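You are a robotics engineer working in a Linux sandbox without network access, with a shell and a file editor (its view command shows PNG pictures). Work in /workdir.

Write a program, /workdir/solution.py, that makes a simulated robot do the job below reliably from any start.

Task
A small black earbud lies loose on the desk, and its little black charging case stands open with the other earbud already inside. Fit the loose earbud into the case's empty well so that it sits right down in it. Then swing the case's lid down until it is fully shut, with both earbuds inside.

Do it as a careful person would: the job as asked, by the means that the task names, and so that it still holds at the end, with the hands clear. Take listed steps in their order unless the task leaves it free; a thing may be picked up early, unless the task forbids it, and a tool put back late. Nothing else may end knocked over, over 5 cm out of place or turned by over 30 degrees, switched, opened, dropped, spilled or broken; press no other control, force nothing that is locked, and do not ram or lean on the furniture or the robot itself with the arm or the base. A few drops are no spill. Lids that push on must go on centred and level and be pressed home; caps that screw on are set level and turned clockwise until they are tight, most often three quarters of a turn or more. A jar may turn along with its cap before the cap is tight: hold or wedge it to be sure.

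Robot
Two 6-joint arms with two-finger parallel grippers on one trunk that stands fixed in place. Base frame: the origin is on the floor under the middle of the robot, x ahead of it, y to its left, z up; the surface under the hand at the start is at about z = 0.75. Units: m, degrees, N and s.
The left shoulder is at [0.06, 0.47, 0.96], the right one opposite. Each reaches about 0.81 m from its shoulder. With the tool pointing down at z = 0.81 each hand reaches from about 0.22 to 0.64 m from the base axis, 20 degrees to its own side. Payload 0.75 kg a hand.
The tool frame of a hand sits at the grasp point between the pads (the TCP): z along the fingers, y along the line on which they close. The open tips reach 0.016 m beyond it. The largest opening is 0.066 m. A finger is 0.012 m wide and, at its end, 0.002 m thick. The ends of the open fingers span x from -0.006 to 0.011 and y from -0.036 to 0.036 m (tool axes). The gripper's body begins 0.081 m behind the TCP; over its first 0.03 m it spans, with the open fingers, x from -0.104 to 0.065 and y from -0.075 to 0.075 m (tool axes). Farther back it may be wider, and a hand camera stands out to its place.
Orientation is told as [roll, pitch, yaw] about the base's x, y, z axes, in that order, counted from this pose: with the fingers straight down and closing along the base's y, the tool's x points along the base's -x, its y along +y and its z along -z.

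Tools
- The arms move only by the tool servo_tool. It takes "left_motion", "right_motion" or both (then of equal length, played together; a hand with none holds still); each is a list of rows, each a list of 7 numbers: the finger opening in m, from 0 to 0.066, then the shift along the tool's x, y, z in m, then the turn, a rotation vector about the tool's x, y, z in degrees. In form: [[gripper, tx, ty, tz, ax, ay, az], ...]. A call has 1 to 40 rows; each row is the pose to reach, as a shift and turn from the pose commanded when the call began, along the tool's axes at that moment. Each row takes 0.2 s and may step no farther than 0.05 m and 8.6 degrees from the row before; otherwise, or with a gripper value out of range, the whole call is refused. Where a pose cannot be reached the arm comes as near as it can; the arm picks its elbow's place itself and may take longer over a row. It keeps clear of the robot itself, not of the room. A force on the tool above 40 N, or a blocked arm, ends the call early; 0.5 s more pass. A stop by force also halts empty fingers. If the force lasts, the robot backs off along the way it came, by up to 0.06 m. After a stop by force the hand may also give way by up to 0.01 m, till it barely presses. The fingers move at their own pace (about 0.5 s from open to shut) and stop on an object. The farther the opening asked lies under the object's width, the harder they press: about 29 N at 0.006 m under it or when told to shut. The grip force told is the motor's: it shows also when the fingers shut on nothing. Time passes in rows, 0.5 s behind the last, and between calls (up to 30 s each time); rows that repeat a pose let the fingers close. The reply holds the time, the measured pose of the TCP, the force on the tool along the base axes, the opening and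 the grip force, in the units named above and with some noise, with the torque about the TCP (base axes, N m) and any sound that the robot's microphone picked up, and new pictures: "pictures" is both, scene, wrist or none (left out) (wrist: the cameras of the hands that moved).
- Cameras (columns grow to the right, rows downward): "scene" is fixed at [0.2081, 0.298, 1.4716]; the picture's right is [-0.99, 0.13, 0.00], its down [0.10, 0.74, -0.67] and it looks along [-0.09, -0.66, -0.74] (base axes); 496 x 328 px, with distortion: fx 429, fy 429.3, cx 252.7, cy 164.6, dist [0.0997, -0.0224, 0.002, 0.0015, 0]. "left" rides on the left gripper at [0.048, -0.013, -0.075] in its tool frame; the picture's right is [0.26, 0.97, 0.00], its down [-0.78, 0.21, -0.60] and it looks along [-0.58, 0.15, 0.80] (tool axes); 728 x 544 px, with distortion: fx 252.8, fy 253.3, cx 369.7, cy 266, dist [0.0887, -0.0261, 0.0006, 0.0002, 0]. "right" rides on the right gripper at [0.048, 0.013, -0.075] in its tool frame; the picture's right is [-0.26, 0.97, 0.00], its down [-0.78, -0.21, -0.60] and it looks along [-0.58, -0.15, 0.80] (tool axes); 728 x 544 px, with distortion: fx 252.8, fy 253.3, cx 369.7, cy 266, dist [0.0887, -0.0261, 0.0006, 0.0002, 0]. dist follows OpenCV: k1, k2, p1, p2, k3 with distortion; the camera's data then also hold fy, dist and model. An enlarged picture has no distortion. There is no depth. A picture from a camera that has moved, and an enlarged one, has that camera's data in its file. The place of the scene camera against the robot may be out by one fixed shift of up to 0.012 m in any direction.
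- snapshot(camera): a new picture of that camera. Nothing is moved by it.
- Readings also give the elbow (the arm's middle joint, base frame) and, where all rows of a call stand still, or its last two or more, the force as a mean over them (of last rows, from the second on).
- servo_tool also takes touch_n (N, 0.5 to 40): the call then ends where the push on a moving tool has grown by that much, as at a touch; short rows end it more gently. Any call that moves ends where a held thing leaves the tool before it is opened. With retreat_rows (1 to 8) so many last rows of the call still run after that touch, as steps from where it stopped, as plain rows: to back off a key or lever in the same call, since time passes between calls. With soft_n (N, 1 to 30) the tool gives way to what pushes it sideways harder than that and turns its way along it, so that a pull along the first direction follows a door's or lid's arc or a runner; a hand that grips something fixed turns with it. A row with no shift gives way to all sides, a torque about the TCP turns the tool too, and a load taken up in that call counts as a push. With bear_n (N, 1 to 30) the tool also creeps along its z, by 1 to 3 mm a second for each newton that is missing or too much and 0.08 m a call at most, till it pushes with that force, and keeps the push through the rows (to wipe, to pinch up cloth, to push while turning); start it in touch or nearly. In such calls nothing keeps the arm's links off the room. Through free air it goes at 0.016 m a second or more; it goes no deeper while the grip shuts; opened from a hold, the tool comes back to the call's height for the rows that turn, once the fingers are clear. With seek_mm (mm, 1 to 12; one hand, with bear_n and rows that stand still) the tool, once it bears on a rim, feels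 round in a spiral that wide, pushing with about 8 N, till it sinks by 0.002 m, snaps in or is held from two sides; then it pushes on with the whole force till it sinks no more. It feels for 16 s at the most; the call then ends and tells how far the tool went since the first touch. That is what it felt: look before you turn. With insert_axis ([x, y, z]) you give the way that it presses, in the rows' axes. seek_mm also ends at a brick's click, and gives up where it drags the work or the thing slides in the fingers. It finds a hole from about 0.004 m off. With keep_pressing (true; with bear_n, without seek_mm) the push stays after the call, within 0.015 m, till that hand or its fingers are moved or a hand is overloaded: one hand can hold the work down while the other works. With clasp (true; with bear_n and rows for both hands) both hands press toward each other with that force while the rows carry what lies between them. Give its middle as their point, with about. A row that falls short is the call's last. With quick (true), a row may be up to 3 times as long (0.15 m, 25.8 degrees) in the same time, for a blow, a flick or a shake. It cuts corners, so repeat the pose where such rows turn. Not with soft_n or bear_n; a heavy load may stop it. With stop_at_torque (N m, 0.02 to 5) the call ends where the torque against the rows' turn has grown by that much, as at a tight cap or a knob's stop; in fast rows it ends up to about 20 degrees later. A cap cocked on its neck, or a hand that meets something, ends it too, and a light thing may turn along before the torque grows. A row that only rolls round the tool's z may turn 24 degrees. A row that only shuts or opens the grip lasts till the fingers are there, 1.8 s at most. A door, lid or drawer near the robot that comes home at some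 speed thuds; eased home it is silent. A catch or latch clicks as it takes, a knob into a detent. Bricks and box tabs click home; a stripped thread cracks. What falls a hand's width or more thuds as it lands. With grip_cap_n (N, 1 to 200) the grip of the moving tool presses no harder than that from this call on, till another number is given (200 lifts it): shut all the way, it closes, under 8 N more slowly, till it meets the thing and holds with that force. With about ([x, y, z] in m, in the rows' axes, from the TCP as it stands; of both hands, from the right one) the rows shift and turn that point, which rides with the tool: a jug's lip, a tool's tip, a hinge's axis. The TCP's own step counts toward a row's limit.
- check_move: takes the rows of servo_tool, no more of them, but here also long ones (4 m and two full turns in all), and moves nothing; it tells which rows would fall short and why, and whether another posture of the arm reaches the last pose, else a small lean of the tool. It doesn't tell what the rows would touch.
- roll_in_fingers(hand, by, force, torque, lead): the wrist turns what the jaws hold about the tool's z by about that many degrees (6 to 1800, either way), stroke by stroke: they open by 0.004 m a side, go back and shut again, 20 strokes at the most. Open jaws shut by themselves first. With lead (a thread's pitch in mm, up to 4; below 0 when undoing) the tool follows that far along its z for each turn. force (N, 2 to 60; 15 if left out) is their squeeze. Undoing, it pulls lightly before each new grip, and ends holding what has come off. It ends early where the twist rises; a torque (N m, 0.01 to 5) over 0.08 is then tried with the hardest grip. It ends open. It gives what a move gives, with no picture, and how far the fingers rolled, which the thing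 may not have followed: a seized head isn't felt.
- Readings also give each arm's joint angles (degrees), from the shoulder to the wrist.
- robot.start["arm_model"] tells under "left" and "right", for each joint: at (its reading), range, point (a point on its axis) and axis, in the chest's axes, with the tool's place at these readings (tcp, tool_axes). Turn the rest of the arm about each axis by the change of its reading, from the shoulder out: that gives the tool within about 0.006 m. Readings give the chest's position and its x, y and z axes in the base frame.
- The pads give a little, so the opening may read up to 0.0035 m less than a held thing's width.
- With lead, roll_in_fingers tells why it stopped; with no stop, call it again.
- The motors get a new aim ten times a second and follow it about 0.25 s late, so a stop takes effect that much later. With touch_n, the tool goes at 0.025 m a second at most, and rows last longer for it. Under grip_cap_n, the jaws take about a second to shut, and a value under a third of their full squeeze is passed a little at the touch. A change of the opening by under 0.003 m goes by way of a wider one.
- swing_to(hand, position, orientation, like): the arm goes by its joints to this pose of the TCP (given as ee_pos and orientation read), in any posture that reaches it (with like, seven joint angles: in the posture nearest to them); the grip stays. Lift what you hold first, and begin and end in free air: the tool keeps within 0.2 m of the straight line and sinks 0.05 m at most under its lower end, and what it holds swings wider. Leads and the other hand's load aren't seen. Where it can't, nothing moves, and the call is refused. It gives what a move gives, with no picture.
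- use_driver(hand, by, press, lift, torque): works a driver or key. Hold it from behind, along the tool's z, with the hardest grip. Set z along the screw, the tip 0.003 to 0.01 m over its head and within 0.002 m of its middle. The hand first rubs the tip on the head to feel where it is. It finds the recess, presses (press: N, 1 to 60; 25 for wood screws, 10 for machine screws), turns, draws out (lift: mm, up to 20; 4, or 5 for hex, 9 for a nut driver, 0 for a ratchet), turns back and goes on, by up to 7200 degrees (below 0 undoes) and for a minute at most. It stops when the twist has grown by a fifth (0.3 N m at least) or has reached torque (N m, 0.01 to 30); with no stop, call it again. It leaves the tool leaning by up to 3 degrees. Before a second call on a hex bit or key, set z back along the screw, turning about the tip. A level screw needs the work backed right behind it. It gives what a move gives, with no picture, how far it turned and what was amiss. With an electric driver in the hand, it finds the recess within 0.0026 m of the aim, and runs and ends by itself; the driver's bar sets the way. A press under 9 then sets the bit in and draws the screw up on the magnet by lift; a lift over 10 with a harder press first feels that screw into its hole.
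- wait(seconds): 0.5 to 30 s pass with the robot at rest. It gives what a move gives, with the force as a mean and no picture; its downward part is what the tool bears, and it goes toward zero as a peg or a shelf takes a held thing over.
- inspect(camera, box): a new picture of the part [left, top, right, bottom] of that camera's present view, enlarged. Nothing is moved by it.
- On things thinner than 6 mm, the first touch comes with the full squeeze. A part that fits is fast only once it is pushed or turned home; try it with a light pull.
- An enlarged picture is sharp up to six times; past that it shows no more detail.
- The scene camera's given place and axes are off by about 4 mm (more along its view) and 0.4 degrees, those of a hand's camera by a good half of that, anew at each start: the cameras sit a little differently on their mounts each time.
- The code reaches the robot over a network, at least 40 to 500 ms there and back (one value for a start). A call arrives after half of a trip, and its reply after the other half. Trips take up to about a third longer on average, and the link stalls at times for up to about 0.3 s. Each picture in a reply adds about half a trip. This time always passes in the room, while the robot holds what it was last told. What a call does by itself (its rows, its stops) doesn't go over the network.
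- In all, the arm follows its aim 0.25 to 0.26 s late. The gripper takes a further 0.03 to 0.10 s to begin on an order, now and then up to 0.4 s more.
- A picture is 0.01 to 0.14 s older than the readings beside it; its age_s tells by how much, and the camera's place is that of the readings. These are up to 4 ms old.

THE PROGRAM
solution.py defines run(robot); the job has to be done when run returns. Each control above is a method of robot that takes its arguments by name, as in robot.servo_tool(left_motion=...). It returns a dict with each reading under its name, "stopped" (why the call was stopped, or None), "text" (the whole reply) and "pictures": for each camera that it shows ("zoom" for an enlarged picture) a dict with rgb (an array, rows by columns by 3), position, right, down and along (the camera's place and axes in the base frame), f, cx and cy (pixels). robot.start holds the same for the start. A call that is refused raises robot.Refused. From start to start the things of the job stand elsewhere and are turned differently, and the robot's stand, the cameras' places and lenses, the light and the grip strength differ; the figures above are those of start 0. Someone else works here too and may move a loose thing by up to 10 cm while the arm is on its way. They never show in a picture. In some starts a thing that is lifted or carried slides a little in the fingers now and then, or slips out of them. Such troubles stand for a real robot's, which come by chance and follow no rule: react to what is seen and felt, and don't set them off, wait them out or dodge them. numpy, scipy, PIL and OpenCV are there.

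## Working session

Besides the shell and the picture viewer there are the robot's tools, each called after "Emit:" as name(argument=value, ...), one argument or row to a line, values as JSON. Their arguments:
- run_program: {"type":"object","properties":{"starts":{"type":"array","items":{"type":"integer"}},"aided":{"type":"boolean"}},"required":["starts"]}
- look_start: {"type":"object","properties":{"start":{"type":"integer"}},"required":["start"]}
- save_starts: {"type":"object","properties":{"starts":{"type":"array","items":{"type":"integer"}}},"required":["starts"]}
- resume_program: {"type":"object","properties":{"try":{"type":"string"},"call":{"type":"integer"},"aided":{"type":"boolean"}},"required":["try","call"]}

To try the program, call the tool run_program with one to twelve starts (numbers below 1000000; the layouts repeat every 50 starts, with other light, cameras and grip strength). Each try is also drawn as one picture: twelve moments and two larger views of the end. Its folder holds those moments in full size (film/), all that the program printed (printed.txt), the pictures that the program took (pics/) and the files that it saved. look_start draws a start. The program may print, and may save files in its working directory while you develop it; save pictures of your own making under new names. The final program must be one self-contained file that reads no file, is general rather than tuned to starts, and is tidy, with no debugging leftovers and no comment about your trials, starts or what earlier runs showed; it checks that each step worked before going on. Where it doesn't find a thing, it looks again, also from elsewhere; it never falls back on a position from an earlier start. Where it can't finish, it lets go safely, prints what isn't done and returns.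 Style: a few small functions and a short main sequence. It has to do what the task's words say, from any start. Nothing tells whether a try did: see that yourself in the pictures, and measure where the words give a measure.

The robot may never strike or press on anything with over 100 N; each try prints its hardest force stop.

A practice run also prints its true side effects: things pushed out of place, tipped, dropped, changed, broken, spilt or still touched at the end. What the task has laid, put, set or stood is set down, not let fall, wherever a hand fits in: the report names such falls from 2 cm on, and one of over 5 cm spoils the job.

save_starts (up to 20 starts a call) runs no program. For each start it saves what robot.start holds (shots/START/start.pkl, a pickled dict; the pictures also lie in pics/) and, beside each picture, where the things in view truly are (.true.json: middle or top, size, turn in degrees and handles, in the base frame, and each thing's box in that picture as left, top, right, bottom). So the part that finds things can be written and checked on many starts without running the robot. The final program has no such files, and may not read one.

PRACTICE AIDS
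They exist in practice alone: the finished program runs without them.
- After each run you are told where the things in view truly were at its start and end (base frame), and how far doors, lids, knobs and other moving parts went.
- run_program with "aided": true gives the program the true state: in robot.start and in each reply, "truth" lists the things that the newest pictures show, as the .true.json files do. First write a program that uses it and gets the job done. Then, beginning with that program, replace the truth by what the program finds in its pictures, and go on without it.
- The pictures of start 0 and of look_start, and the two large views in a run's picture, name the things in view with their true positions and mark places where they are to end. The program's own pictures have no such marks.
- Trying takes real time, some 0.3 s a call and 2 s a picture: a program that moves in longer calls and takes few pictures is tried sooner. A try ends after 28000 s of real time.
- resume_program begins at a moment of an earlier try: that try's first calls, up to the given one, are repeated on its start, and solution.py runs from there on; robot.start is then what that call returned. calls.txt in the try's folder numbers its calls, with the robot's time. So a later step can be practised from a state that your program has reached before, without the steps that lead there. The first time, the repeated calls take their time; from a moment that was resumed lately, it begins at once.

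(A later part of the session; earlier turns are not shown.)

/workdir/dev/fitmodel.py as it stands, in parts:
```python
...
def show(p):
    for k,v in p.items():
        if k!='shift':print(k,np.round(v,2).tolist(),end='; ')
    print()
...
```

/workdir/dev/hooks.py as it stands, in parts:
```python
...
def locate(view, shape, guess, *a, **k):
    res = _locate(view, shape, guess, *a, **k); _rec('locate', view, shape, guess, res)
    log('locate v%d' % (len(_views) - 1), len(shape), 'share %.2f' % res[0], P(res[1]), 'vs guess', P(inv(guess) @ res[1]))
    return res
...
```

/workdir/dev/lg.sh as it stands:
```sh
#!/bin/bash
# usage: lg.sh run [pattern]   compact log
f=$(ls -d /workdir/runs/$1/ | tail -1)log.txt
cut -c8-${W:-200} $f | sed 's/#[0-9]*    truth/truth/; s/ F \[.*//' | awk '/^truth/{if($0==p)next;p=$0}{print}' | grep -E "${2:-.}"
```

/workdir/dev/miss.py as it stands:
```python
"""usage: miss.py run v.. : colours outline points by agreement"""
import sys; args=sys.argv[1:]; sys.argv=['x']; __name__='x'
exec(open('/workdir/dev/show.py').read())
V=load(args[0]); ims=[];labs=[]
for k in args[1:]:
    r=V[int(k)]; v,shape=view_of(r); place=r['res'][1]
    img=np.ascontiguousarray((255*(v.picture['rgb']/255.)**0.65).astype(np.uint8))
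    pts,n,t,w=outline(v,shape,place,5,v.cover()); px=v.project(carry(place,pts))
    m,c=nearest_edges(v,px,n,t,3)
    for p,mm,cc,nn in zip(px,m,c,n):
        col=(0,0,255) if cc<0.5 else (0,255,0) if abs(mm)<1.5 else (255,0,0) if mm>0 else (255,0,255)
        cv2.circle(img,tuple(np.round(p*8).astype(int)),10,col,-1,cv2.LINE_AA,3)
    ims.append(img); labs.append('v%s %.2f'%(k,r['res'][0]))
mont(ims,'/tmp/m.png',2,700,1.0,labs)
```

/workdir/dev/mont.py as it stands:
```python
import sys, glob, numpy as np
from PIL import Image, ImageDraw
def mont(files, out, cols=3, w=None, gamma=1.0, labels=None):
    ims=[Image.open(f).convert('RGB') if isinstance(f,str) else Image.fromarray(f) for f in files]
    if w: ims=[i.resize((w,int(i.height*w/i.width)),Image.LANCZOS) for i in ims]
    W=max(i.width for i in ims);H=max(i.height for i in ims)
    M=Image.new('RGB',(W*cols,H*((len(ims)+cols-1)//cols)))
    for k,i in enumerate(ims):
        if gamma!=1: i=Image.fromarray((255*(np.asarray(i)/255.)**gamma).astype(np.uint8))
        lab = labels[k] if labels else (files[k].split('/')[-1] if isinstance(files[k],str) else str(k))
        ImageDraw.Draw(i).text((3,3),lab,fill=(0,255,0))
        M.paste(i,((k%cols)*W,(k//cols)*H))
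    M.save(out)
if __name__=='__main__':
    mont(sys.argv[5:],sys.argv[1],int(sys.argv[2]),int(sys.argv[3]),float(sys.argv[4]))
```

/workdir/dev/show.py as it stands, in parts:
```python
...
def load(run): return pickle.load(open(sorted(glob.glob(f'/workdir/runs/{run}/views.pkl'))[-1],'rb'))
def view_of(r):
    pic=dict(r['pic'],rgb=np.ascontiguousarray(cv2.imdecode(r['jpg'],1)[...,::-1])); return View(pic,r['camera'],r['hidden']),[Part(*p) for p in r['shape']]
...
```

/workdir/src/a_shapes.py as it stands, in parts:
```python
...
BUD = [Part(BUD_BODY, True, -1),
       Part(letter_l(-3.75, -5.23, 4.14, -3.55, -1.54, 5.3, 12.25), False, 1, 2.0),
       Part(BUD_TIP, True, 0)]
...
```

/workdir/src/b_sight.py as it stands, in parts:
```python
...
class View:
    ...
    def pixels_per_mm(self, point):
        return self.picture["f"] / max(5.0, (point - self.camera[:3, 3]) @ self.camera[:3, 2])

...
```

Emit:
run_program(
  starts=[25,3,7,15,23],
  aided=true,
)

```text
start 25: the program ran to its end; ended at 642 s after 313 calls; force stops 0; side effects: none; picture: runs/020_start25/film.png
truly, at the start (base frame, m): left earbud middle [0.206, -0.082, 0.759], turned 130.0 degrees; left earbud well top [0.23, -0.135, 0.754], turned -88.0 degrees; earbud case lid middle [0.259, -0.15, 0.784], turned to 105.0 degrees (shut 0.0, open 105.0); keyboard menu key middle [0.337, -0.038, 0.759], slid to -0.0 (shut 0.0, open 0.002); keyboard right control key middle [0.336, -0.066, 0.759], slid to -0.0 (shut 0.0, open 0.002); keyboard right alt key middle [0.339, -0.01, 0.759], slid to -0.0 (shut 0.0, open 0.002); keyboard right shift key middle [0.355, -0.055, 0.759], slid to -0.0 (shut 0.0, open 0.002); keyboard left arrow key middle [0.334, -0.093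, 0.759], slid to -0.0 (shut 0.0, open 0.002); keyboard slash key middle [0.357, -0.021, 0.759], slid to -0.0 (shut 0.0, open 0.002); keyboard dot key middle [0.358, -0.002, 0.759], slid to -0.0 (shut 0.0, open 0.002); keyboard down arrow key middle [0.333, -0.112, 0.759], slid to -0.0 (shut 0.0, open 0.002); keyboard enter key middle [0.373, -0.061, 0.759], slid to -0.0 (shut 0.0, open 0.002); keyboard quote key middle [0.375, -0.031, 0.759], slid to -0.0 (shut 0.0, open 0.002); keyboard comma key middle [0.359, 0.016, 0.759], slid to -0.0 (shut 0.0, open 0.002); keyboard semicolon key middle [0.376, -0.012, 0.759], slid to -0.0 (shut 0.0, open 0.002); keyboard up arrow key middle [0.352, -0.113, 0.759], slid to -0.0 (shut 0.0, open 0.002)
truly, at the end (base frame, m): left earbud middle [0.251, -0.05, 0.759], turned 133.0 degrees; left earbud well top [0.23, -0.135, 0.754], turned -88.0 degrees; earbud case lid middle [0.259, -0.15, 0.784], turned to 105.0 degrees (shut 0.0, open 105.0); upright mouse middle [0.398, -0.395, 0.792], turned -102.0 degrees; keyboard control key middle [0.35, 0.184, 0.759], slid to -0.0 (shut 0.0, open 0.002); keyboard shift key middle [0.368, 0.176, 0.759], slid to -0.0 (shut 0.0, open 0.002); keyboard function key middle [0.348, 0.158, 0.759], slid to -0.0 (shut 0.0, open 0.002); cord sleeve middle [0.266, 0.349, 0.758], turned -87.0 degrees; keyboard caps lock key middle [0.387, 0.179, 0.759], slid to -0.0 (shut 0.0, open 0.002); headphone lead middle [0.353, 0.353, 0.758]; mouse mat middle [0.396, -0.363, 0.751], turned -94.0 degrees; keyboard z key middle [0.366, 0.146, 0.759], slid to -0.0 (shut 0.0, open 0.002); keyboard alt key middle [0.347, 0.135, 0.759], slid to -0.0 (shut 0.0, open 0.002); keyboard tab key middle [0.405, 0.181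, 0.759], slid to -0.0 (shut 0.0, open 0.002); keyboard a key middle [0.385, 0.154, 0.759], slid to -0.0 (shut 0.0, open 0.002); keyboard keypad enter key middle [0.337, -0.209, 0.759], slid to -0.0 (shut 0.0, open 0.002)
truly, parts that move: earbud case lid turns from 0 (shut) to 105 (open) degrees: 105 at the start, 105 to 105 on the way, 105 at the end; keyboard menu key slides from 0 (shut) to 2 (open) mm: -0 at the start, -0 to -0 on the way, -0 at the end; keyboard right control key slides from 0 (shut) to 2 (open) mm: -0 at the start, -0 to -0 on the way, -0 at the end; keyboard right alt key slides from 0 (shut) to 2 (open) mm: -0 at the start, -0 to -0 on the way, -0 at the end; keyboard right shift key slides from 0 (shut) to 2 (open) mm: -0 at the start, -0 to -0 on the way, -0 at the end; keyboard left arrow key slides from 0 (shut) to 2 (open) mm: -0 at the start, -0 to -0 on the way, -0 at the end; keyboard slash key slides from 0 (shut) to 2 (open) mm: -0 at the start, -0 to -0 on the way, -0 at the end; keyboard dot key slides from 0 (shut) to 2 (open) mm: -0 at the start, -0 to -0 on the way, -0 at the end
FAILED a thing is not to be seen where it should be
Not done: the earbud is not in its well and the lid is not shut

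start 3: the program ran to its end; ended at 141 s after 65 calls; force stops 0; side effects: none; picture: runs/020_start3/film.png
truly, at the start (base frame, m): left earbud middle [0.271, -0.142, 0.759], turned 60.0 degrees; left earbud well top [0.28, -0.185, 0.754], turned -88.0 degrees; earbud case lid middle [0.309, -0.2, 0.784], turned to 105.0 degrees (shut 0.0, open 105.0); keyboard space key middle [0.393, 0.014, 0.759], slid to -0.0 (shut 0.0, open 0.002); keyboard n key middle [0.411, 0.003, 0.759], slid to -0.0 (shut 0.0, open 0.002); keyboard m key middle [0.41, -0.015, 0.759], slid to -0.0 (shut 0.0, open 0.002); keyboard b key middle [0.412, 0.022, 0.759], slid to -0.0 (shut 0.0, open 0.002); keyboard comma key middle [0.409, -0.034, 0.759], slid to -0.0 (shut 0.0, open 0.002); keyboard v key middle [0.413, 0.04, 0.759], slid to -0.0 (shut 0.0, open 0.002); keyboard right alt key middle [0.389, -0.06, 0.759], slid to -0.0 (shut 0.0, open 0.002); keyboard j key middle [0.429, -0.007, 0.759], slid to -0.0 (shut 0.0, open 0.002); keyboard h key middle [0.43, 0.011, 0.759], slid to -0.0 (shut 0.0, open 0.002); keyboard dot key middle [0.408, -0.052, 0.759], slid to -0.0 (shut 0.0, open 0.002); keyboard k key middle [0.428, -0.025, 0.759], slid to -0.0 (shut 0.0, open 0.002); keyboard g key middle [0.431, 0.03, 0.759], slid to -0.0 (shut 0.0, open 0.002); keyboard c key middle [0.414, 0.059, 0.759], slid to -0.0 (shut 0.0, open 0.002)
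truly, at the end (base frame, m): left earbud well top [0.279, -0.184, 0.754], turned -87.0 degrees; earbud case lid middle [0.279, -0.199, 0.777], turned to -0.0 degrees (shut 0.0, open 105.0); cord sleeve middle [0.316, 0.299, 0.758], turned -87.0 degrees; keyboard keypad enter key middle [0.387, -0.259, 0.759], slid to -0.0 (shut 0.0, open 0.002); keyboard keypad dot key middle [0.379, -0.24, 0.759], slid to -0.0 (shut 0.0, open 0.002); headphone lead middle [0.403, 0.303, 0.758]; keyboard keypad three key middle [0.397, -0.241, 0.759], slid to -0.0 (shut 0.0, open 0.002); keyboard keypad plus key middle [0.424, -0.261, 0.759], slid to -0.0 (shut 0.0, open 0.002); earbud case middle [0.279, -0.199, 0.759], turned -89.0 degrees; keyboard keypad zero key middle [0.38, -0.213, 0.759], slid to -0.0 (shut 0.0, open 0.002); keyboard keypad six key middle [0.416, -0.243, 0.759], slid to -0.0 (shut 0.0, open 0.002); keyboard keypad two key middle [0.398, -0.223, 0.759], slid to -0.0 (shut 0.0, open 0.002); keyboard keypad five key middle [0.417, -0.224, 0.759], slid to -0.0 (shut 0.0, open 0.002); upper mouse button middle [0.474, -0.458, 0.813], slid to -0.0 (shut 0.0, open 0.001); keyboard keypad nine key middle [0.434, -0.244, 0.759], slid to -0.0 (shut 0.0, open 0.002); keyboard keypad one key middle [0.399, -0.205, 0.759], slid to -0.0 (shut 0.0, open 0.002)
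truly, parts that move: earbud case lid turns from 0 (shut) to 105 (open) degrees: 105 at the start, -0 to 105 on the way, -0 at the end; keyboard space key slides from 0 (shut) to 2 (open) mm: -0 at the start, -0 to -0 on the way, -0 at the end; keyboard n key slides from 0 (shut) to 2 (open) mm: -0 at the start, -0 to -0 on the way, -0 at the end; keyboard m key slides from 0 (shut) to 2 (open) mm: -0 at the start, -0 to -0 on the way, -0 at the end; keyboard b key slides from 0 (shut) to 2 (open) mm: -0 at the start, -0 to -0 on the way, -0 at the end; keyboard comma key slides from 0 (shut) to 2 (open) mm: -0 at the start, -0 to -0 on the way, -0 at the end; keyboard v key slides from 0 (shut) to 2 (open) mm: -0 at the start, -0 to -0 on the way, -0 at the end; keyboard right alt key slides from 0 (shut) to 2 (open) mm: -0 at the start, -0 to -0 on the way, -0 at the end

start 7: the program ran to its end; ended at 141 s after 70 calls; force stops 0; side effects: none; picture: runs/020_start7/film.png
truly, at the start (base frame, m): left earbud middle [0.317, -0.088, 0.759], turned -28.0 degrees; left earbud well top [0.28, -0.135, 0.754], turned -88.0 degrees; earbud case lid middle [0.309, -0.15, 0.784], turned to 105.0 degrees (shut 0.0, open 105.0); keyboard menu key middle [0.387, -0.038, 0.759], slid to -0.0 (shut 0.0, open 0.002); keyboard right alt key middle [0.389, -0.01, 0.759], slid to -0.0 (shut 0.0, open 0.002); keyboard right control key middle [0.386, -0.066, 0.759], slid to -0.0 (shut 0.0, open 0.002); keyboard left arrow key middle [0.384, -0.093, 0.759], slid to -0.0 (shut 0.0, open 0.002); keyboard slash key middle [0.407, -0.021, 0.759], slid to -0.0 (shut 0.0, open 0.002); keyboard right shift key middle [0.405, -0.055, 0.759], slid to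 -0.0 (shut 0.0, open 0.002); keyboard dot key middle [0.408, -0.002, 0.759], slid to -0.0 (shut 0.0, open 0.002); keyboard down arrow key middle [0.383, -0.112, 0.759], slid to -0.0 (shut 0.0, open 0.002); keyboard comma key middle [0.409, 0.016, 0.759], slid to -0.0 (shut 0.0, open 0.002); earbud case middle [0.28, -0.15, 0.759], turned -90.0 degrees; keyboard quote key middle [0.425, -0.031, 0.759], slid to -0.0 (shut 0.0, open 0.002); keyboard m key middle [0.41, 0.035, 0.759], slid to -0.0 (shut 0.0, open 0.002); keyboard semicolon key middle [0.426, -0.012, 0.759], slid to -0.0 (shut 0.0, open 0.002)
truly, at the end (base frame, m): left earbud middle [0.276, -0.134, 0.763], turned -90.0 degrees; left earbud well top [0.276, -0.133, 0.754], turned -88.0 degrees; earbud case lid middle [0.276, -0.148, 0.777], turned to -0.0 degrees (shut 0.0, open 105.0); left monitor power button middle [0.493, -0.266, 1.101], slid to -0.0 (shut 0.0, open 0.002); cord sleeve middle [0.316, 0.349, 0.758], turned -87.0 degrees; upper mouse button middle [0.474, -0.408, 0.813], slid to -0.0 (shut 0.0, open 0.001); keyboard control key middle [0.4, 0.184, 0.759], slid to -0.0 (shut 0.0, open 0.002); upright mouse middle [0.448, -0.395, 0.792], turned -102.0 degrees; keyboard function key middle [0.398, 0.158, 0.759], slid to -0.0 (shut 0.0, open 0.002); headphone lead middle [0.403, 0.353, 0.758]; keyboard shift key middle [0.418, 0.176, 0.759], slid to -0.0 (shut 0.0, open 0.002); keyboard keypad enter key middle [0.387, -0.209, 0.759], slid to -0.0 (shut 0.0, open 0.002); keyboard caps lock key middle [0.437, 0.179, 0.759], slid to -0.0 (shut 0.0, open 0.002); keyboard alt key middle [0.397, 0.135, 0.759], slid to -0.0 (shut 0.0, open 0.002); mouse mat middle [0.446, -0.363, 0.751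], turned -94.0 degrees; keyboard z key middle [0.416, 0.146, 0.759], slid to -0.0 (shut 0.0, open 0.002)
truly, parts that move: earbud case lid turns from 0 (shut) to 105 (open) degrees: 105 at the start, -0 to 105 on the way, -0 at the end; keyboard menu key slides from 0 (shut) to 2 (open) mm: -0 at the start, -0 to -0 on the way, -0 at the end; keyboard right alt key slides from 0 (shut) to 2 (open) mm: -0 at the start, -0 to -0 on the way, -0 at the end; keyboard right control key slides from 0 (shut) to 2 (open) mm: -0 at the start, -0 to -0 on the way, -0 at the end; keyboard left arrow key slides from 0 (shut) to 2 (open) mm: -0 at the start, -0 to -0 on the way, -0 at the end; keyboard slash key slides from 0 (shut) to 2 (open) mm: -0 at the start, -0 to -0 on the way, -0 at the end; keyboard right shift key slides from 0 (shut) to 2 (open) mm: -0 at the start, -0 to -0 on the way, -0 at the end; keyboard dot key slides from 0 (shut) to 2 (open) mm: -0 at the start, -0 to -0 on the way, -0 at the end

start 15: the program ran to its end; ended at 199 s after 108 calls; force stops 0; side effects: none; picture: runs/020_start15/film.png
truly, at the start (base frame, m): left earbud middle [0.322, -0.104, 0.759], turned -1.0 degrees; left earbud well top [0.28, -0.135, 0.754], turned -88.0 degrees; earbud case lid middle [0.309, -0.15, 0.784], turned to 105.0 degrees (shut 0.0, open 105.0); keyboard menu key middle [0.387, -0.038, 0.759], slid to -0.0 (shut 0.0, open 0.002); keyboard right alt key middle [0.389, -0.01, 0.759], slid to -0.0 (shut 0.0, open 0.002); keyboard right control key middle [0.386, -0.066, 0.759], slid to -0.0 (shut 0.0, open 0.002); keyboard left arrow key middle [0.384, -0.093, 0.759], slid to -0.0 (shut 0.0, open 0.002); keyboard slash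 key middle [0.407, -0.021, 0.759], slid to -0.0 (shut 0.0, open 0.002); keyboard right shift key middle [0.405, -0.055, 0.759], slid to -0.0 (shut 0.0, open 0.002); earbud case middle [0.28, -0.15, 0.759], turned -90.0 degrees; keyboard dot key middle [0.408, -0.002, 0.759], slid to -0.0 (shut 0.0, open 0.002); keyboard down arrow key middle [0.383, -0.112, 0.759], slid to -0.0 (shut 0.0, open 0.002); keyboard comma key middle [0.409, 0.016, 0.759], slid to -0.0 (shut 0.0, open 0.002); right earbud middle [0.28, -0.165, 0.763], turned -90.0 degrees; keyboard quote key middle [0.425, -0.031, 0.759], slid to -0.0 (shut 0.0, open 0.002); keyboard right arrow key middle [0.382, -0.13, 0.759], slid to -0.0 (shut 0.0, open 0.002)
truly, at the end (base frame, m): left earbud middle [0.275, -0.136, 0.763], turned -91.0 degrees; left earbud well top [0.276, -0.135, 0.754], turned -87.0 degrees; earbud case lid middle [0.276, -0.15, 0.777], turned to -0.0 degrees (shut 0.0, open 105.0); cord sleeve middle [0.316, 0.349, 0.758], turned -87.0 degrees; keyboard control key middle [0.4, 0.184, 0.759], slid to -0.0 (shut 0.0, open 0.002); keyboard function key middle [0.398, 0.158, 0.759], slid to -0.0 (shut 0.0, open 0.002); keyboard shift key middle [0.418, 0.176, 0.759], slid to -0.0 (shut 0.0, open 0.002); upright mouse middle [0.448, -0.395, 0.792], turned -102.0 degrees; keyboard keypad enter key middle [0.387, -0.209, 0.759], slid to -0.0 (shut 0.0, open 0.002); keyboard alt key middle [0.397, 0.135, 0.759], slid to -0.0 (shut 0.0, open 0.002); headphone lead middle [0.403, 0.353, 0.758]; keyboard caps lock key middle [0.437, 0.179, 0.759], slid to -0.0 (shut 0.0, open 0.002); keyboard z key middle [0.416, 0.146, 0.759], slid to -0.0 (shut 0.0, open 0.002); keyboard keypad dot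 key middle [0.379, -0.19, 0.759], slid to -0.0 (shut 0.0, open 0.002); mouse mat middle [0.446, -0.363, 0.751], turned -94.0 degrees; right earbud middle [0.276, -0.165, 0.763], turned -88.0 degrees
truly, parts that move: earbud case lid turns from 0 (shut) to 105 (open) degrees: 105 at the start, -0 to 105 on the way, -0 at the end; keyboard menu key slides from 0 (shut) to 2 (open) mm: -0 at the start, -0 to -0 on the way, -0 at the end; keyboard right alt key slides from 0 (shut) to 2 (open) mm: -0 at the start, -0 to -0 on the way, -0 at the end; keyboard right control key slides from 0 (shut) to 2 (open) mm: -0 at the start, -0 to -0 on the way, -0 at the end; keyboard left arrow key slides from 0 (shut) to 2 (open) mm: -0 at the start, -0 to -0 on the way, -0 at the end; keyboard slash key slides from 0 (shut) to 2 (open) mm: -0 at the start, -0 to -0 on the way, -0 at the end; keyboard right shift key slides from 0 (shut) to 2 (open) mm: -0 at the start, -0 to -0 on the way, -0 at the end; keyboard dot key slides from 0 (shut) to 2 (open) mm: -0 at the start, -0 to -0 on the way, -0 at the end

start 23: the program ran to its end; ended at 138 s after 69 calls; force stops 0; side effects: none; picture: runs/020_start23/film.png
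truly, at the start (base frame, m): left earbud middle [0.223, -0.109, 0.759], turned -112.0 degrees; left earbud well top [0.28, -0.135, 0.754], turned -88.0 degrees; earbud case lid middle [0.309, -0.15, 0.784], turned to 105.0 degrees (shut 0.0, open 105.0); keyboard menu key middle [0.387, -0.038, 0.759], slid to -0.0 (shut 0.0, open 0.002); keyboard right control key middle [0.386, -0.066, 0.759], slid to -0.0 (shut 0.0, open 0.002); keyboard right alt key middle [0.389, -0.01, 0.759], slid to -0.0 (shut 0.0, open 0.002); keyboard left arrow key middle [0.384, -0.093, 0.759], slid to -0.0 (shut 0.0, open 0.002); earbud case middle [0.28, -0.15, 0.759], turned -90.0 degrees; keyboard right shift key middle [0.405, -0.055, 0.759], slid to -0.0 (shut 0.0, open 0.002); keyboard down arrow key middle [0.383, -0.112, 0.759], slid to -0.0 (shut 0.0, open 0.002); keyboard slash key middle [0.407, -0.021, 0.759], slid to -0.0 (shut 0.0, open 0.002); right earbud middle [0.28, -0.165, 0.763], turned -90.0 degrees; keyboard dot key middle [0.408, -0.002, 0.759], slid to -0.0 (shut 0.0, open 0.002); keyboard right arrow key middle [0.382, -0.13, 0.759], slid to -0.0 (shut 0.0, open 0.002); keyboard comma key middle [0.409, 0.016, 0.759], slid to -0.0 (shut 0.0, open 0.002); keyboard up arrow key middle [0.402, -0.113, 0.759], slid to -0.0 (shut 0.0, open 0.002)
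truly, at the end (base frame, m): left earbud middle [0.275, -0.135, 0.763], turned -88.0 degrees; left earbud well top [0.275, -0.133, 0.754], turned -86.0 degrees; earbud case lid middle [0.276, -0.148, 0.777], turned to -0.0 degrees (shut 0.0, open 105.0); left monitor power button middle [0.493, -0.266, 1.101], slid to -0.0 (shut 0.0, open 0.002); cord sleeve middle [0.316, 0.349, 0.758], turned -87.0 degrees; keyboard control key middle [0.4, 0.184, 0.759], slid to -0.0 (shut 0.0, open 0.002); upper mouse button middle [0.474, -0.408, 0.813], slid to -0.0 (shut 0.0, open 0.001); keyboard function key middle [0.398, 0.158, 0.759], slid to -0.0 (shut 0.0, open 0.002); upright mouse middle [0.448, -0.395, 0.792], turned -102.0 degrees; keyboard shift key middle [0.418, 0.176, 0.759], slid to -0.0 (shut 0.0, open 0.002); headphone lead middle [0.403, 0.353, 0.758]; keyboard alt key middle [0.397, 0.135, 0.759], slid to -0.0 (shut 0.0, open 0.002); keyboard keypad enter key middle [0.387, -0.209, 0.759], slid to -0.0 (shut 0.0, open 0.002); keyboard caps lock key middle [0.437, 0.179, 0.759], slid to -0.0 (shut 0.0, open 0.002); keyboard z key middle [0.416, 0.146, 0.759], slid to -0.0 (shut 0.0, open 0.002); keyboard keypad dot key middle [0.379, -0.19, 0.759], slid to -0.0 (shut 0.0, open 0.002)
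truly, parts that move: earbud case lid turns from 0 (shut) to 105 (open) degrees: 105 at the start, -0 to 105 on the way, -0 at the end; keyboard menu key slides from 0 (shut) to 2 (open) mm: -0 at the start, -0 to -0 on the way, -0 at the end; keyboard right control key slides from 0 (shut) to 2 (open) mm: -0 at the start, -0 to -0 on the way, -0 at the end; keyboard right alt key slides from 0 (shut) to 2 (open) mm: -0 at the start, -0 to -0 on the way, -0 at the end; keyboard left arrow key slides from 0 (shut) to 2 (open) mm: -0 at the start, -0 to -0 on the way, -0 at the end; keyboard right shift key slides from 0 (shut) to 2 (open) mm: -0 at the start, -0 to -0 on the way, -0 at the end; keyboard down arrow key slides from 0 (shut) to 2 (open) mm: -0 at the start, -0 to -0 on the way, -0 at the end; keyboard slash key slides from 0 (shut) to 2 (open) mm: -0 at the start, -0 to -0 on the way, -0 at the end
```

```bash
cd /workdir; cat > dev/ev.sh <<'E'
#!/bin/bash
# key events of runs
for r in "$@"; do echo "== $r"; W=170 /workdir/dev/lg.sh $r "${K:-FAILED|other grip|off|in well 0.[6-9]|in well 1|lid|SOUND|STOPPED|Error|NOTE}" | cut -c1-110; done
E
K='FAILED|other|held|truth' dev/ev.sh 020_start25 | head -24; dev/ev.sh 020_start{3,7,15,23}
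```

```text
== 020_start25
truth ([0.206, -0.082, 0.759], 130.0, 0) ([0.23, -0.15, 0.759], -90.0, 0) 105.0
truth ([0.206, -0.082, 0.759], 130.0, 0) None 105.0
truth ([0.206, -0.082, 0.759], 130.0, 0) ([0.23, -0.15, 0.759], -90.0, 0) 105.0
#45 check 4 rows left hand would fall short: row 3, 4 (row 3: the arm would meet the other arm; short by 0.061
#48 check 5 rows left hand would fall short: row 4, 5 (row 4: the arm would meet the other arm; short by 0.008
#59 check 5 rows left hand would fall short: row 4, 5 (row 4: the arm would meet the other arm; short by 0.053
#60 other grip right [0.0 0.0 7.5 | yaw 45.0 tilt 24.0] room 4.096876031838406
truth ([0.195, 0.006, 0.759], 135.0, 0) ([0.23, -0.15, 0.759], -90.0, 0) 105.0
#65 FAILED a thing is not to be seen where it should be
truth ([0.195, 0.006, 0.759], 135.0, 0) None 105.0
#80 other grip right [0.0 0.0 7.5 | yaw -135.0 tilt 24.0] room 67.86552837664541
truth ([0.195, 0.006, 0.759], 135.0, 0) ([0.23, -0.15, 0.759], -90.0, 0) 105.0
truth ([0.196, 0.007, 0.759], 136.0, 0) ([0.23, -0.15, 0.759], -90.0, 0) 105.0
truth ([0.196, 0.008, 0.759], 136.0, 0) ([0.23, -0.15, 0.759], -90.0, 0) 105.0
truth ([0.196, 0.007, 0.759], 136.0, 0) ([0.23, -0.15, 0.759], -90.0, 0) 105.0
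truth ([0.196, 0.006, 0.759], 136.0, 0) ([0.23, -0.15, 0.759], -90.0, 0) 105.0
truth ([0.195, 0.005, 0.772], 135.0, 0) ([0.23, -0.15, 0.759], -90.0, 0) 105.0
#100 held [-2.3 0.1 4.1 | 153.9 63.4 33.0]
truth ([0.252, -0.05, 0.771], 135.0, 4) ([0.23, -0.15, 0.759], -90.0, 0) 105.0
#104 held [-2.1 0.3 3.7 | 153.2 62.9 32.8]
truth ([0.252, -0.047, 0.759], 135.0, 0) ([0.23, -0.15, 0.759], -90.0, 0) 105.0
truth ([0.252, -0.047, 0.759], 135.0, 0) None 105.0
#117 check 7 rows right hand would fall short: row 5, 6, 7 (row 5: joint 6 at its end (1 is at the shoulder); 
== 020_start3
#40 off 22 [-0.7 0.2 22.8 | 0.7 0.1 0.1]
#43 off 12 [0.6 0.3 12.6 | 0.7 0.6 0.2]
#46 off 0 [0.3 -1.0 1.1 | -0.4 -0.1 -0.3]
#51 in well 0.98 [1.0 -0.8 0.7 | 0.8 1.1 0.2]
#60 SOUND heard: click | 'click'
#64 lid [-1.0 -0.8 2.1 | 4.3 1.8 0.3]
== 020_start7
#42 off 22 [-0.8 0.8 23.2 | 0.8 0.7 0.3]
#45 off 12 [-0.7 1.2 12.5 | -0.4 0.2 -0.2]
#48 off 12 [0.4 0.4 11.2 | -0.4 0.0 -0.2]
#51 off 0 [0.2 0.6 1.6 | -0.2 -0.0 -0.2]
#56 in well 0.98 [1.2 0.6 0.3 | 0.7 0.6 0.1]
#66 SOUND heard: click | 'click'
#69 lid [-1.2 -4.7 2.3 | 2.8 2.1 -0.1]
== 020_start15
#18 other grip right [0.0 0.0 7.5 | yaw 45.0 tilt 12.0] room 8.430303681070384
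#80 off 22 [1.4 0.9 23.3 | 1.1 -0.1 -0.3]
#83 off 12 [-1.2 -0.6 13.4 | -0.0 0.4 0.0]
#86 off 12 [-0.4 0.1 11.8 | -0.2 0.1 -0.1]
#89 off 0 [0.2 -0.2 2.4 | 0.3 0.2 -0.6]
#94 in well 0.99 [0.8 -0.6 0.6 | 0.7 0.5 -2.0]
#104 SOUND heard: click | 'click'
#107 lid [-0.3 -3.5 2.2 | 3.7 2.2 0.6]
== 020_start23
#44 off 22 [0.4 0.3 21.9 | 0.0 0.2 0.2]
#47 off 12 [0.4 -0.0 12.9 | -0.4 -0.1 0.1]
#50 off 0 [-0.3 0.2 0.4 | 0.0 0.3 -0.0]
#55 in well 1.00 [1.2 -0.6 -0.0 | 0.2 0.7 0.0]
#65 SOUND heard: click | 'click'
#68 lid [-2.2 -3.6 2.8 | 4.8 3.5 0.7]
```

```bash
cd /workdir; W=330 dev/lg.sh 020_start25 'check|FAILED|other|held' | sed -n '30,75p' | cut -c1-260 | awk '!/robot.s body/' | head -24; python3 - <<'E'
import pickle
s=pickle.load(open('/workdir/shots/25/start.pkl','rb'))
for side in ('right','left'): m=s['arm_model'][side]; print(m['range'], m['at'])
E
dev/lg.sh 020_start25 | awk '/^#8[0-9] |^#9[0-9] /' | cut -c1-150 | sed 's/ vs guess.*//'
```

```text
#59 check 5 rows left hand would fall short: row 4, 5 (row 4: the arm would meet the other arm; short by 0.053 m and 20.0 degrees; no clear posture reaches the last pose from here)
#60 check 6 rows every row is in reach
#60 other grip right [0.0 0.0 7.5 | yaw 45.0 tilt 24.0] room 4.096876031838406
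#65 FAILED a thing is not to be seen where it should be
#79 check 7 rows right hand would fall short: row 5, 6, 7 (row 5: joint 6 at its end (1 is at the shoulder); short by 0.007 m and 70.0 degrees; no clear posture reaches the last pose from here)
#80 check 2 rows every row is in reach
#80 other grip right [0.0 0.0 7.5 | yaw -135.0 tilt 24.0] room 67.86552837664541
#100 held [-2.3 0.1 4.1 | 153.9 63.4 33.0]
#101 check 2 rows every row is in reach
#104 held [-2.1 0.3 3.7 | 153.2 62.9 32.8]
#117 check 7 rows right hand would fall short: row 5, 6, 7 (row 5: joint 6 at its end (1 is at the shoulder); short by 0.004 m and 63.0 degrees; another posture of the arm reaches the last pose)
#118 check 5 rows every row is in reach
#118 other grip right [0.0 0.0 7.5 | yaw 0.0 tilt 0.0] room 28.776143833045445
#139 held [0.9 0.1 6.5 | -0.5 -179.8 0.5]
#140 check 2 rows every row is in reach
#143 held [1.0 0.1 6.4 | -0.4 -179.6 0.4]
#157 check 7 rows right hand would fall short: row 5, 6, 7 (row 5: joint 6 at its end (1 is at the shoulder); short by 0.004 m and 63.0 degrees; another posture of the arm reaches the last pose)
#158 check 5 rows every row is in reach
#158 other grip right [0.0 0.0 7.5 | yaw 0.0 tilt 0.0] room 28.679923836662624
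#171 held [0.0 -0.0 7.7 | 0.1 -179.6 -0.3]
#172 check 2 rows every row is in reach
#175 held [0.1 -0.0 7.6 | 0.2 -179.6 -0.5]
#189 check 7 rows right hand would fall short: row 5, 6, 7 (row 5: joint 6 at its end (1 is at the shoulder); short by 0.004 m and 63.0 degrees; another posture of the arm reaches the last pose)
#190 check 5 rows every row is in reach
[[-175.0, 175.0], [-104.0, 70.0], [0.0, 0.0], [2.0, 178.0], [-175.0, 175.0], [-105.0, 126.0], [-175.0, 175.0]] [35.27, -28.25, 0.0, 122.11, -0.07, 86.43, 35.18]
[[-175.0, 175.0], [-104.0, 70.0], [0.0, 0.0], [2.0, 178.0], [-175.0, 175.0], [-105.0, 126.0], [-175.0, 175.0]] [66.34, 49.52, 0.0, 35.14, 0.15, 96.21, 66.18]
#80 check 2 rows every row is in reach
#80 other grip right [0.0 0.0 7.5 | yaw -135.0 tilt 24.0] room 67.86552837664541
#81 opening 26.497913395840083 -> 25.9 0.1 [270.5 -29.9 900.5 | yaw -0.0 tilt 14.5]
#82 move r [195.2 12.9 811.9 | yaw 0.4 tilt 24.0] d 123.9 err [ 1.51 -0.07 -0.3 ] [-0.06 -0.13  0.05]
#83 locate v31 3 share 0.83 [191.6 11.1 737.7 | 3.0 4.9 135.5]
#84 move r [195.8 14.1 759.5 | yaw 0.6 tilt 24.0] d 51.2 err [-0.72  0.37  1.35] [ 0.12 -0.09  0.23]
#85 locate v32 3 share 0.79 [192.0 10.3 739.1 | 0.8 4.2 134.9]
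#86 move r [193.0 11.7 761.1 | yaw -0.0 tilt 24.0] d 4.9 err [ 0.17  0.14 -0.33] [-0.08 -0.    0.02]
#87 locate v33 3 share 0.79 [192.7 11.4 739.0 | 0.3 1.6 135.0]
#88 move r [193.1 11.9 746.4 | yaw 0.0 tilt 24.0] d 14.3 err [-0.13  1.94  3.89] [ 0.33 -0.07  0.07]
#89 locate v34 3 share 0.90 [192.8 14.0 744.2 | -2.4 -8.6 135.4]
#90 move r [191.5 12.3 752.4 | yaw 0.6 tilt 24.0] d 2.6 err [ 1.39  0.55 -2.52] [-0.05  0.05 -0.17]
#91 locate v35 3 share 0.87 [191.8 13.3 745.3 | -0.9 -2.6 135.7]
#92 move r [191.4 12.8 753.0 | yaw 0.7 tilt 24.0] d 3.4 err [-0.35 -0.88 -1.74] [-0.14 -0.13  0.36]
#93 locate v36 3 share 0.79 [191.4 11.5 741.9 | 0.6 4.7 135.9]
#94 move r [192.0 12.6 749.2 | yaw 1.0 tilt 24.0] d 1.7 err [-0.24 -0.5   0.96] [-0.2   0.2  -0.03]
#95 locate v37 3 share 0.88 [191.8 12.5 745.3 | -0.5 -4.0 135.4]
#96 move r [191.4 11.7 753.0 | yaw 0.5 tilt 24.0] d 2.9 err [-0.56 -0.38 -2.09] [-0.02  0.08  0.09]
#97 locate v38 3 share 0.79 [191.5 10.7 741.6 | 0.4 4.6 135.7]
#98 opening 12.497913395840083 -> 22.599999999999998 32.7 [190.9 11.8 751.4 | yaw 1.1 tilt 23.1]
#99 move r [190.9 11.8 763.4 | yaw 1.1 tilt 23.1] d 12.0 err [-0.23 -0.59 -0.38] [-0.09  0.11 -0.16]
```

```bash
cd /workdir; sed -i "s#'/tmp/m.png',2,700#'/tmp/m.png',min(3,len(ims)),1400//min(3,len(ims))#" dev/miss.py; python3 dev/miss.py 020_start25 33 37 38
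```

```text
(no output)
```

View /tmp/m.png

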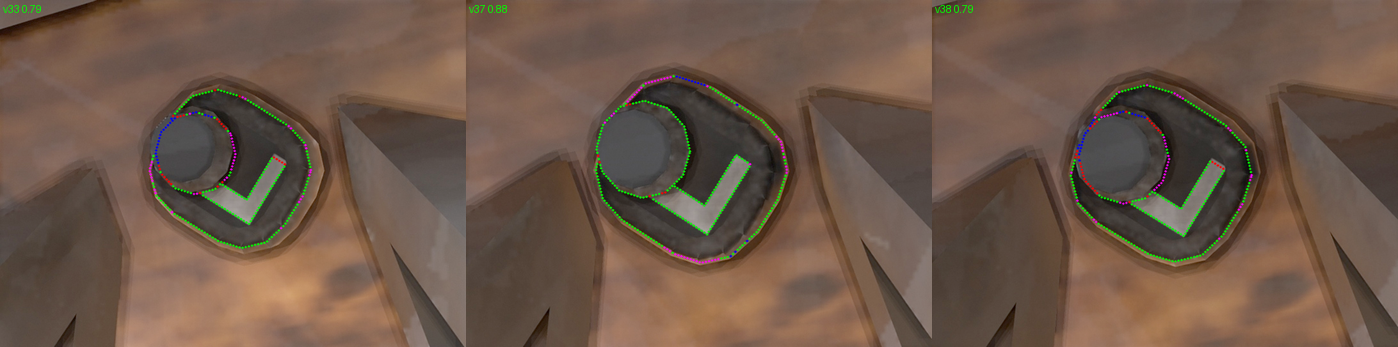

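```bash
cd /workdir; cat > /tmp/t3.py <<'E'
import sys,time; sys.argv=['x']; __name__='x'
exec(open('/workdir/dev/show.py').read())
from multiprocessing import Pool
def job(a):
    run,i,r=a
    v,shape=view_of(r); o=[]
    for wb,wt in ((1,1),(0.5,2),(0.25,2),(0.1,2),(0,1)):
        sh=[BUD[0]._replace(weight=wb),BUD[1],BUD[2]._replace(weight=wt)]
        s,p=locate(v,sh,r['res'][1],2,[0]); rv=np.degrees(np.cross([0,0,1],p[:3,2]))
        o.append('%.2f %5.1f %4.1f %4.1f'%(s,p[2,3]-700,rv[0],rv[1]))
    return '%s %2d %4.1f | '%(run[-7:],i,v.pixels_per_mm(p[:3,3]))+' | '.join(o)
J=[]
for run,lo,hi in [('020_start25',28,46),('020_start3',0,26),('020_start23',0,26)]:
    V=load(run)
    for i,r in enumerate(V):
        if lo<=i<hi and r['kind']=='locate' and len(r['shape'])==3 and r['shape'][0][3]>0 and r['res'][0]>0.7: J.append((run,i,r))
with Pool(8) as p: print('\n'.join(p.map(job,J)))
E
nproc; OMP_NUM_THREADS=1 python3 /tmp/t3.py
```

```text
2Traceback (most recent call last):
  File "/tmp/t3.py", line 17, in <module>
    with Pool(8) as p: print('\n'.join(p.map(job,J)))
                                       ~~~~~^^^^^^^
    return self._map_async(func, iterable, mapstar, chunksize).get()
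           ~~~~~~~~~~~~~~~~~~~~~~~~~~~~~~~~~~~~~~~~~~~~~~~~~~~~~~~^^
    raise self._value
    put(task)
    ~~~^^^^^^
    self._send_bytes(_ForkingPickler.dumps(obj))
                     ~~~~~~~~~~~~~~~~~~~~~^^^^^
    cls(buf, protocol).dump(obj)
    ~~~~~~~~~~~~~~~~~~~~~~~^^^^^
_pickle.PicklingError: Can't pickle <function job at 0x7f72bca93880>: import of module 'x' failed
```

```bash
cd /workdir; sed -i 's/^with Pool.*/print("\\n".join(map(job,J)))/' /tmp/t3.py; OMP_NUM_THREADS=1 python3 /tmp/t3.py
```

```text
start25 30  7.5 | 0.85  44.4 -1.0  0.5 | 0.89  45.4 -0.8  0.2 | 0.92  45.9 -0.6 -0.1 | 0.93  46.2 -0.6 -0.3 | 0.96  46.3 -0.6 -0.5
start25 31  9.2 | 0.83  37.7 -2.6  3.6 | 0.81  39.8 -1.7  1.5 | 0.85  46.0 -0.1 -0.2 | 0.89  46.2 -0.0 -0.1 | 0.95  46.3  0.5  0.4
start25 32 13.0 | 0.79  39.1 -2.7  1.7 | 0.90  44.5  2.5 -2.5 | 0.93  44.7  2.6 -2.6 | 0.95  44.7  2.8 -2.9 | 0.98  44.7  2.9 -3.1
start25 33 13.0 | 0.79  38.9 -1.0  0.7 | 0.92  44.8  4.3 -3.7 | 0.95  44.9  4.3 -3.7 | 0.97  45.0  4.3 -3.5 | 0.99  45.0  4.4 -3.2
start25 34 14.4 | 0.89  44.2  5.5 -4.3 | 0.91  44.6  5.3 -4.3 | 0.93  44.6  5.3 -4.3 | 0.95  44.7  5.2 -4.2 | 0.97  44.7  5.3 -4.2
start25 35 14.5 | 0.87  45.2  1.6 -1.4 | 0.90  45.7  1.3 -1.5 | 0.93  45.8  1.2 -1.5 | 0.95  45.9  1.2 -1.4 | 0.98  45.9  1.2 -1.3
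start25 36 14.3 | 0.79  41.9 -3.2  1.8 | 0.87  46.2  0.2 -0.2 | 0.90  46.3  0.2 -0.3 | 0.92  46.4  0.2 -0.3 | 0.96  46.4  0.3 -0.2
start25 37 14.5 | 0.87  45.2  2.7 -1.5 | 0.89  45.6  2.6 -1.6 | 0.91  45.7  2.6 -1.6 | 0.94  45.7  2.6 -1.7 | 0.96  45.7  2.6 -2.0
start25 38 14.3 | 0.79  41.6 -3.2  1.7 | 0.88  46.0  0.6 -0.4 | 0.91  46.1  0.5 -0.4 | 0.93  46.1  0.5 -0.5 | 0.96  46.1  0.6 -0.5
start25 39 14.3 | 0.87  58.1  3.0 -1.5 | 0.90  58.5  2.9 -1.6 | 0.93  58.6  2.8 -1.6 | 0.94  58.6  2.8 -1.6 | 0.97  58.6  2.8 -1.6
start25 40 14.4 | 0.86  56.8  0.6 -0.2 | 0.86  56.8  0.5 -0.2 | 0.88  56.8  0.5 -0.2 | 0.88  56.7  0.3 -0.2 | 0.92  56.7 -1.0 -0.7
start25 44  2.1 | 0.89  44.1 -0.2  0.4 | 0.81  41.9  0.4  0.3 | 0.82  41.0  0.7  0.5 | 0.80  40.4  0.8  0.5 | 0.86  41.1  0.2  0.4
_start3 10  2.3 | 0.86  54.8  1.1 -1.6 | 0.83  58.0  0.7 -2.3 | 0.83  61.1  1.0 -2.3 | 0.82  76.2  2.7 -2.7 | 0.89  71.7  2.1 -2.9
_start3 12  2.3 | 0.82  55.2  1.5 -2.2 | 0.83  58.4  0.5 -2.7 | 0.83  60.7  1.1 -2.7 | 0.85  69.8  1.4 -3.5 | 0.89  70.4  2.1 -2.8
_start3 13  6.2 | 0.96  53.2 -0.1 -0.1 | 0.94  53.8 -0.2 -0.3 | 0.95  54.3 -0.3 -0.3 | 0.95  54.6 -0.2 -0.4 | 0.96  55.0 -0.0 -0.5
_start3 15  6.9 | 0.96  49.6  0.8  1.4 | 0.92  53.1  0.2 -0.1 | 0.91  53.8  0.2 -0.3 | 0.93  54.1  0.1 -0.4 | 0.97  54.4 -0.3 -0.3
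_start3 16  9.1 | 0.95  53.9  0.9  0.2 | 0.96  54.3  0.8  0.3 | 0.97  54.6  0.9  0.3 | 0.97  54.7  0.9  0.2 | 0.98  54.8  1.0  0.0
_start3 17 13.1 | 0.95  54.1  0.1 -0.4 | 0.96  54.3  0.0 -0.3 | 0.98  54.4 -0.0 -0.2 | 0.99  54.4  0.0 -0.2 | 0.99  54.4  0.1 -0.0
_start3 18 14.9 | 0.94  54.4  0.1 -0.2 | 0.94  54.5  0.1 -0.1 | 0.95  54.5  0.1 -0.1 | 0.95  54.5  0.1 -0.0 | 0.96  54.5  0.1  0.0
_start3 19 15.0 | 0.94  54.0 -0.0 -0.1 | 0.97  54.2 -0.0  0.1 | 0.98  54.2  0.0  0.1 | 0.99  54.2  0.0  0.2 | 0.99  54.2  0.1  0.3
_start3 20 15.1 | 0.96  67.0  0.3 -0.3 | 0.95  67.1  0.3 -0.2 | 0.95  67.1  0.3 -0.2 | 0.95  67.1  0.3 -0.2 | 0.96  67.1  0.4  0.1
_start3 21 14.9 | 0.96  81.0  0.5  0.1 | 0.95  80.9  0.6  0.1 | 0.95  80.9  0.6  0.1 | 0.94  80.9  0.7  0.1 | 0.96  80.9  0.6 -0.5
start23 16  2.2 | 0.79  55.5  9.0  2.4 | 0.89  52.4  6.3 -0.1 | 0.92  49.1  6.5  0.5 | 0.91  47.8  5.9  0.4 | 0.96  48.6  5.9  0.5
start23 19  6.4 | 0.90  44.9 -0.2 -0.1 | 0.94  46.7 -0.3 -0.2 | 0.95  47.4 -0.4 -0.5 | 0.97  47.5  0.0 -0.3 | 0.99  47.6  0.4 -0.4
start23 21  6.6 | 0.88  36.1 -0.5  0.6 | 0.88  45.2 -0.3  1.8 | 0.91  46.5 -0.2  0.1 | 0.96  46.6  0.2  0.1 | 1.00  46.8  0.4 -0.2
start23 22  9.4 | 0.91  46.6 -0.2  0.0 | 0.93  47.3 -0.1 -0.2 | 0.95  47.5  0.0 -0.4 | 0.96  47.6  0.1 -0.4 | 0.98  47.6  0.3 -0.3
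start23 23 12.5 | 0.91  46.8  0.1 -0.1 | 0.92  47.2  0.1 -0.2 | 0.94  47.3  0.1 -0.3 | 0.94  47.3  0.2 -0.3 | 0.96  47.3  0.3 -0.4
start23 24 13.9 | 0.91  47.2  0.1  0.0 | 0.91  47.4  0.0 -0.0 | 0.92  47.4  0.0 -0.1 | 0.92  47.5  0.1 -0.1 | 0.95  47.4  0.4  0.1
start23 25 13.7 | 0.91  47.1 -0.1  0.0 | 0.92  47.3 -0.1 -0.0 | 0.93  47.3 -0.1 -0.1 | 0.94  47.3 -0.0 -0.1 | 0.96  47.3  0.2 -0.1
```

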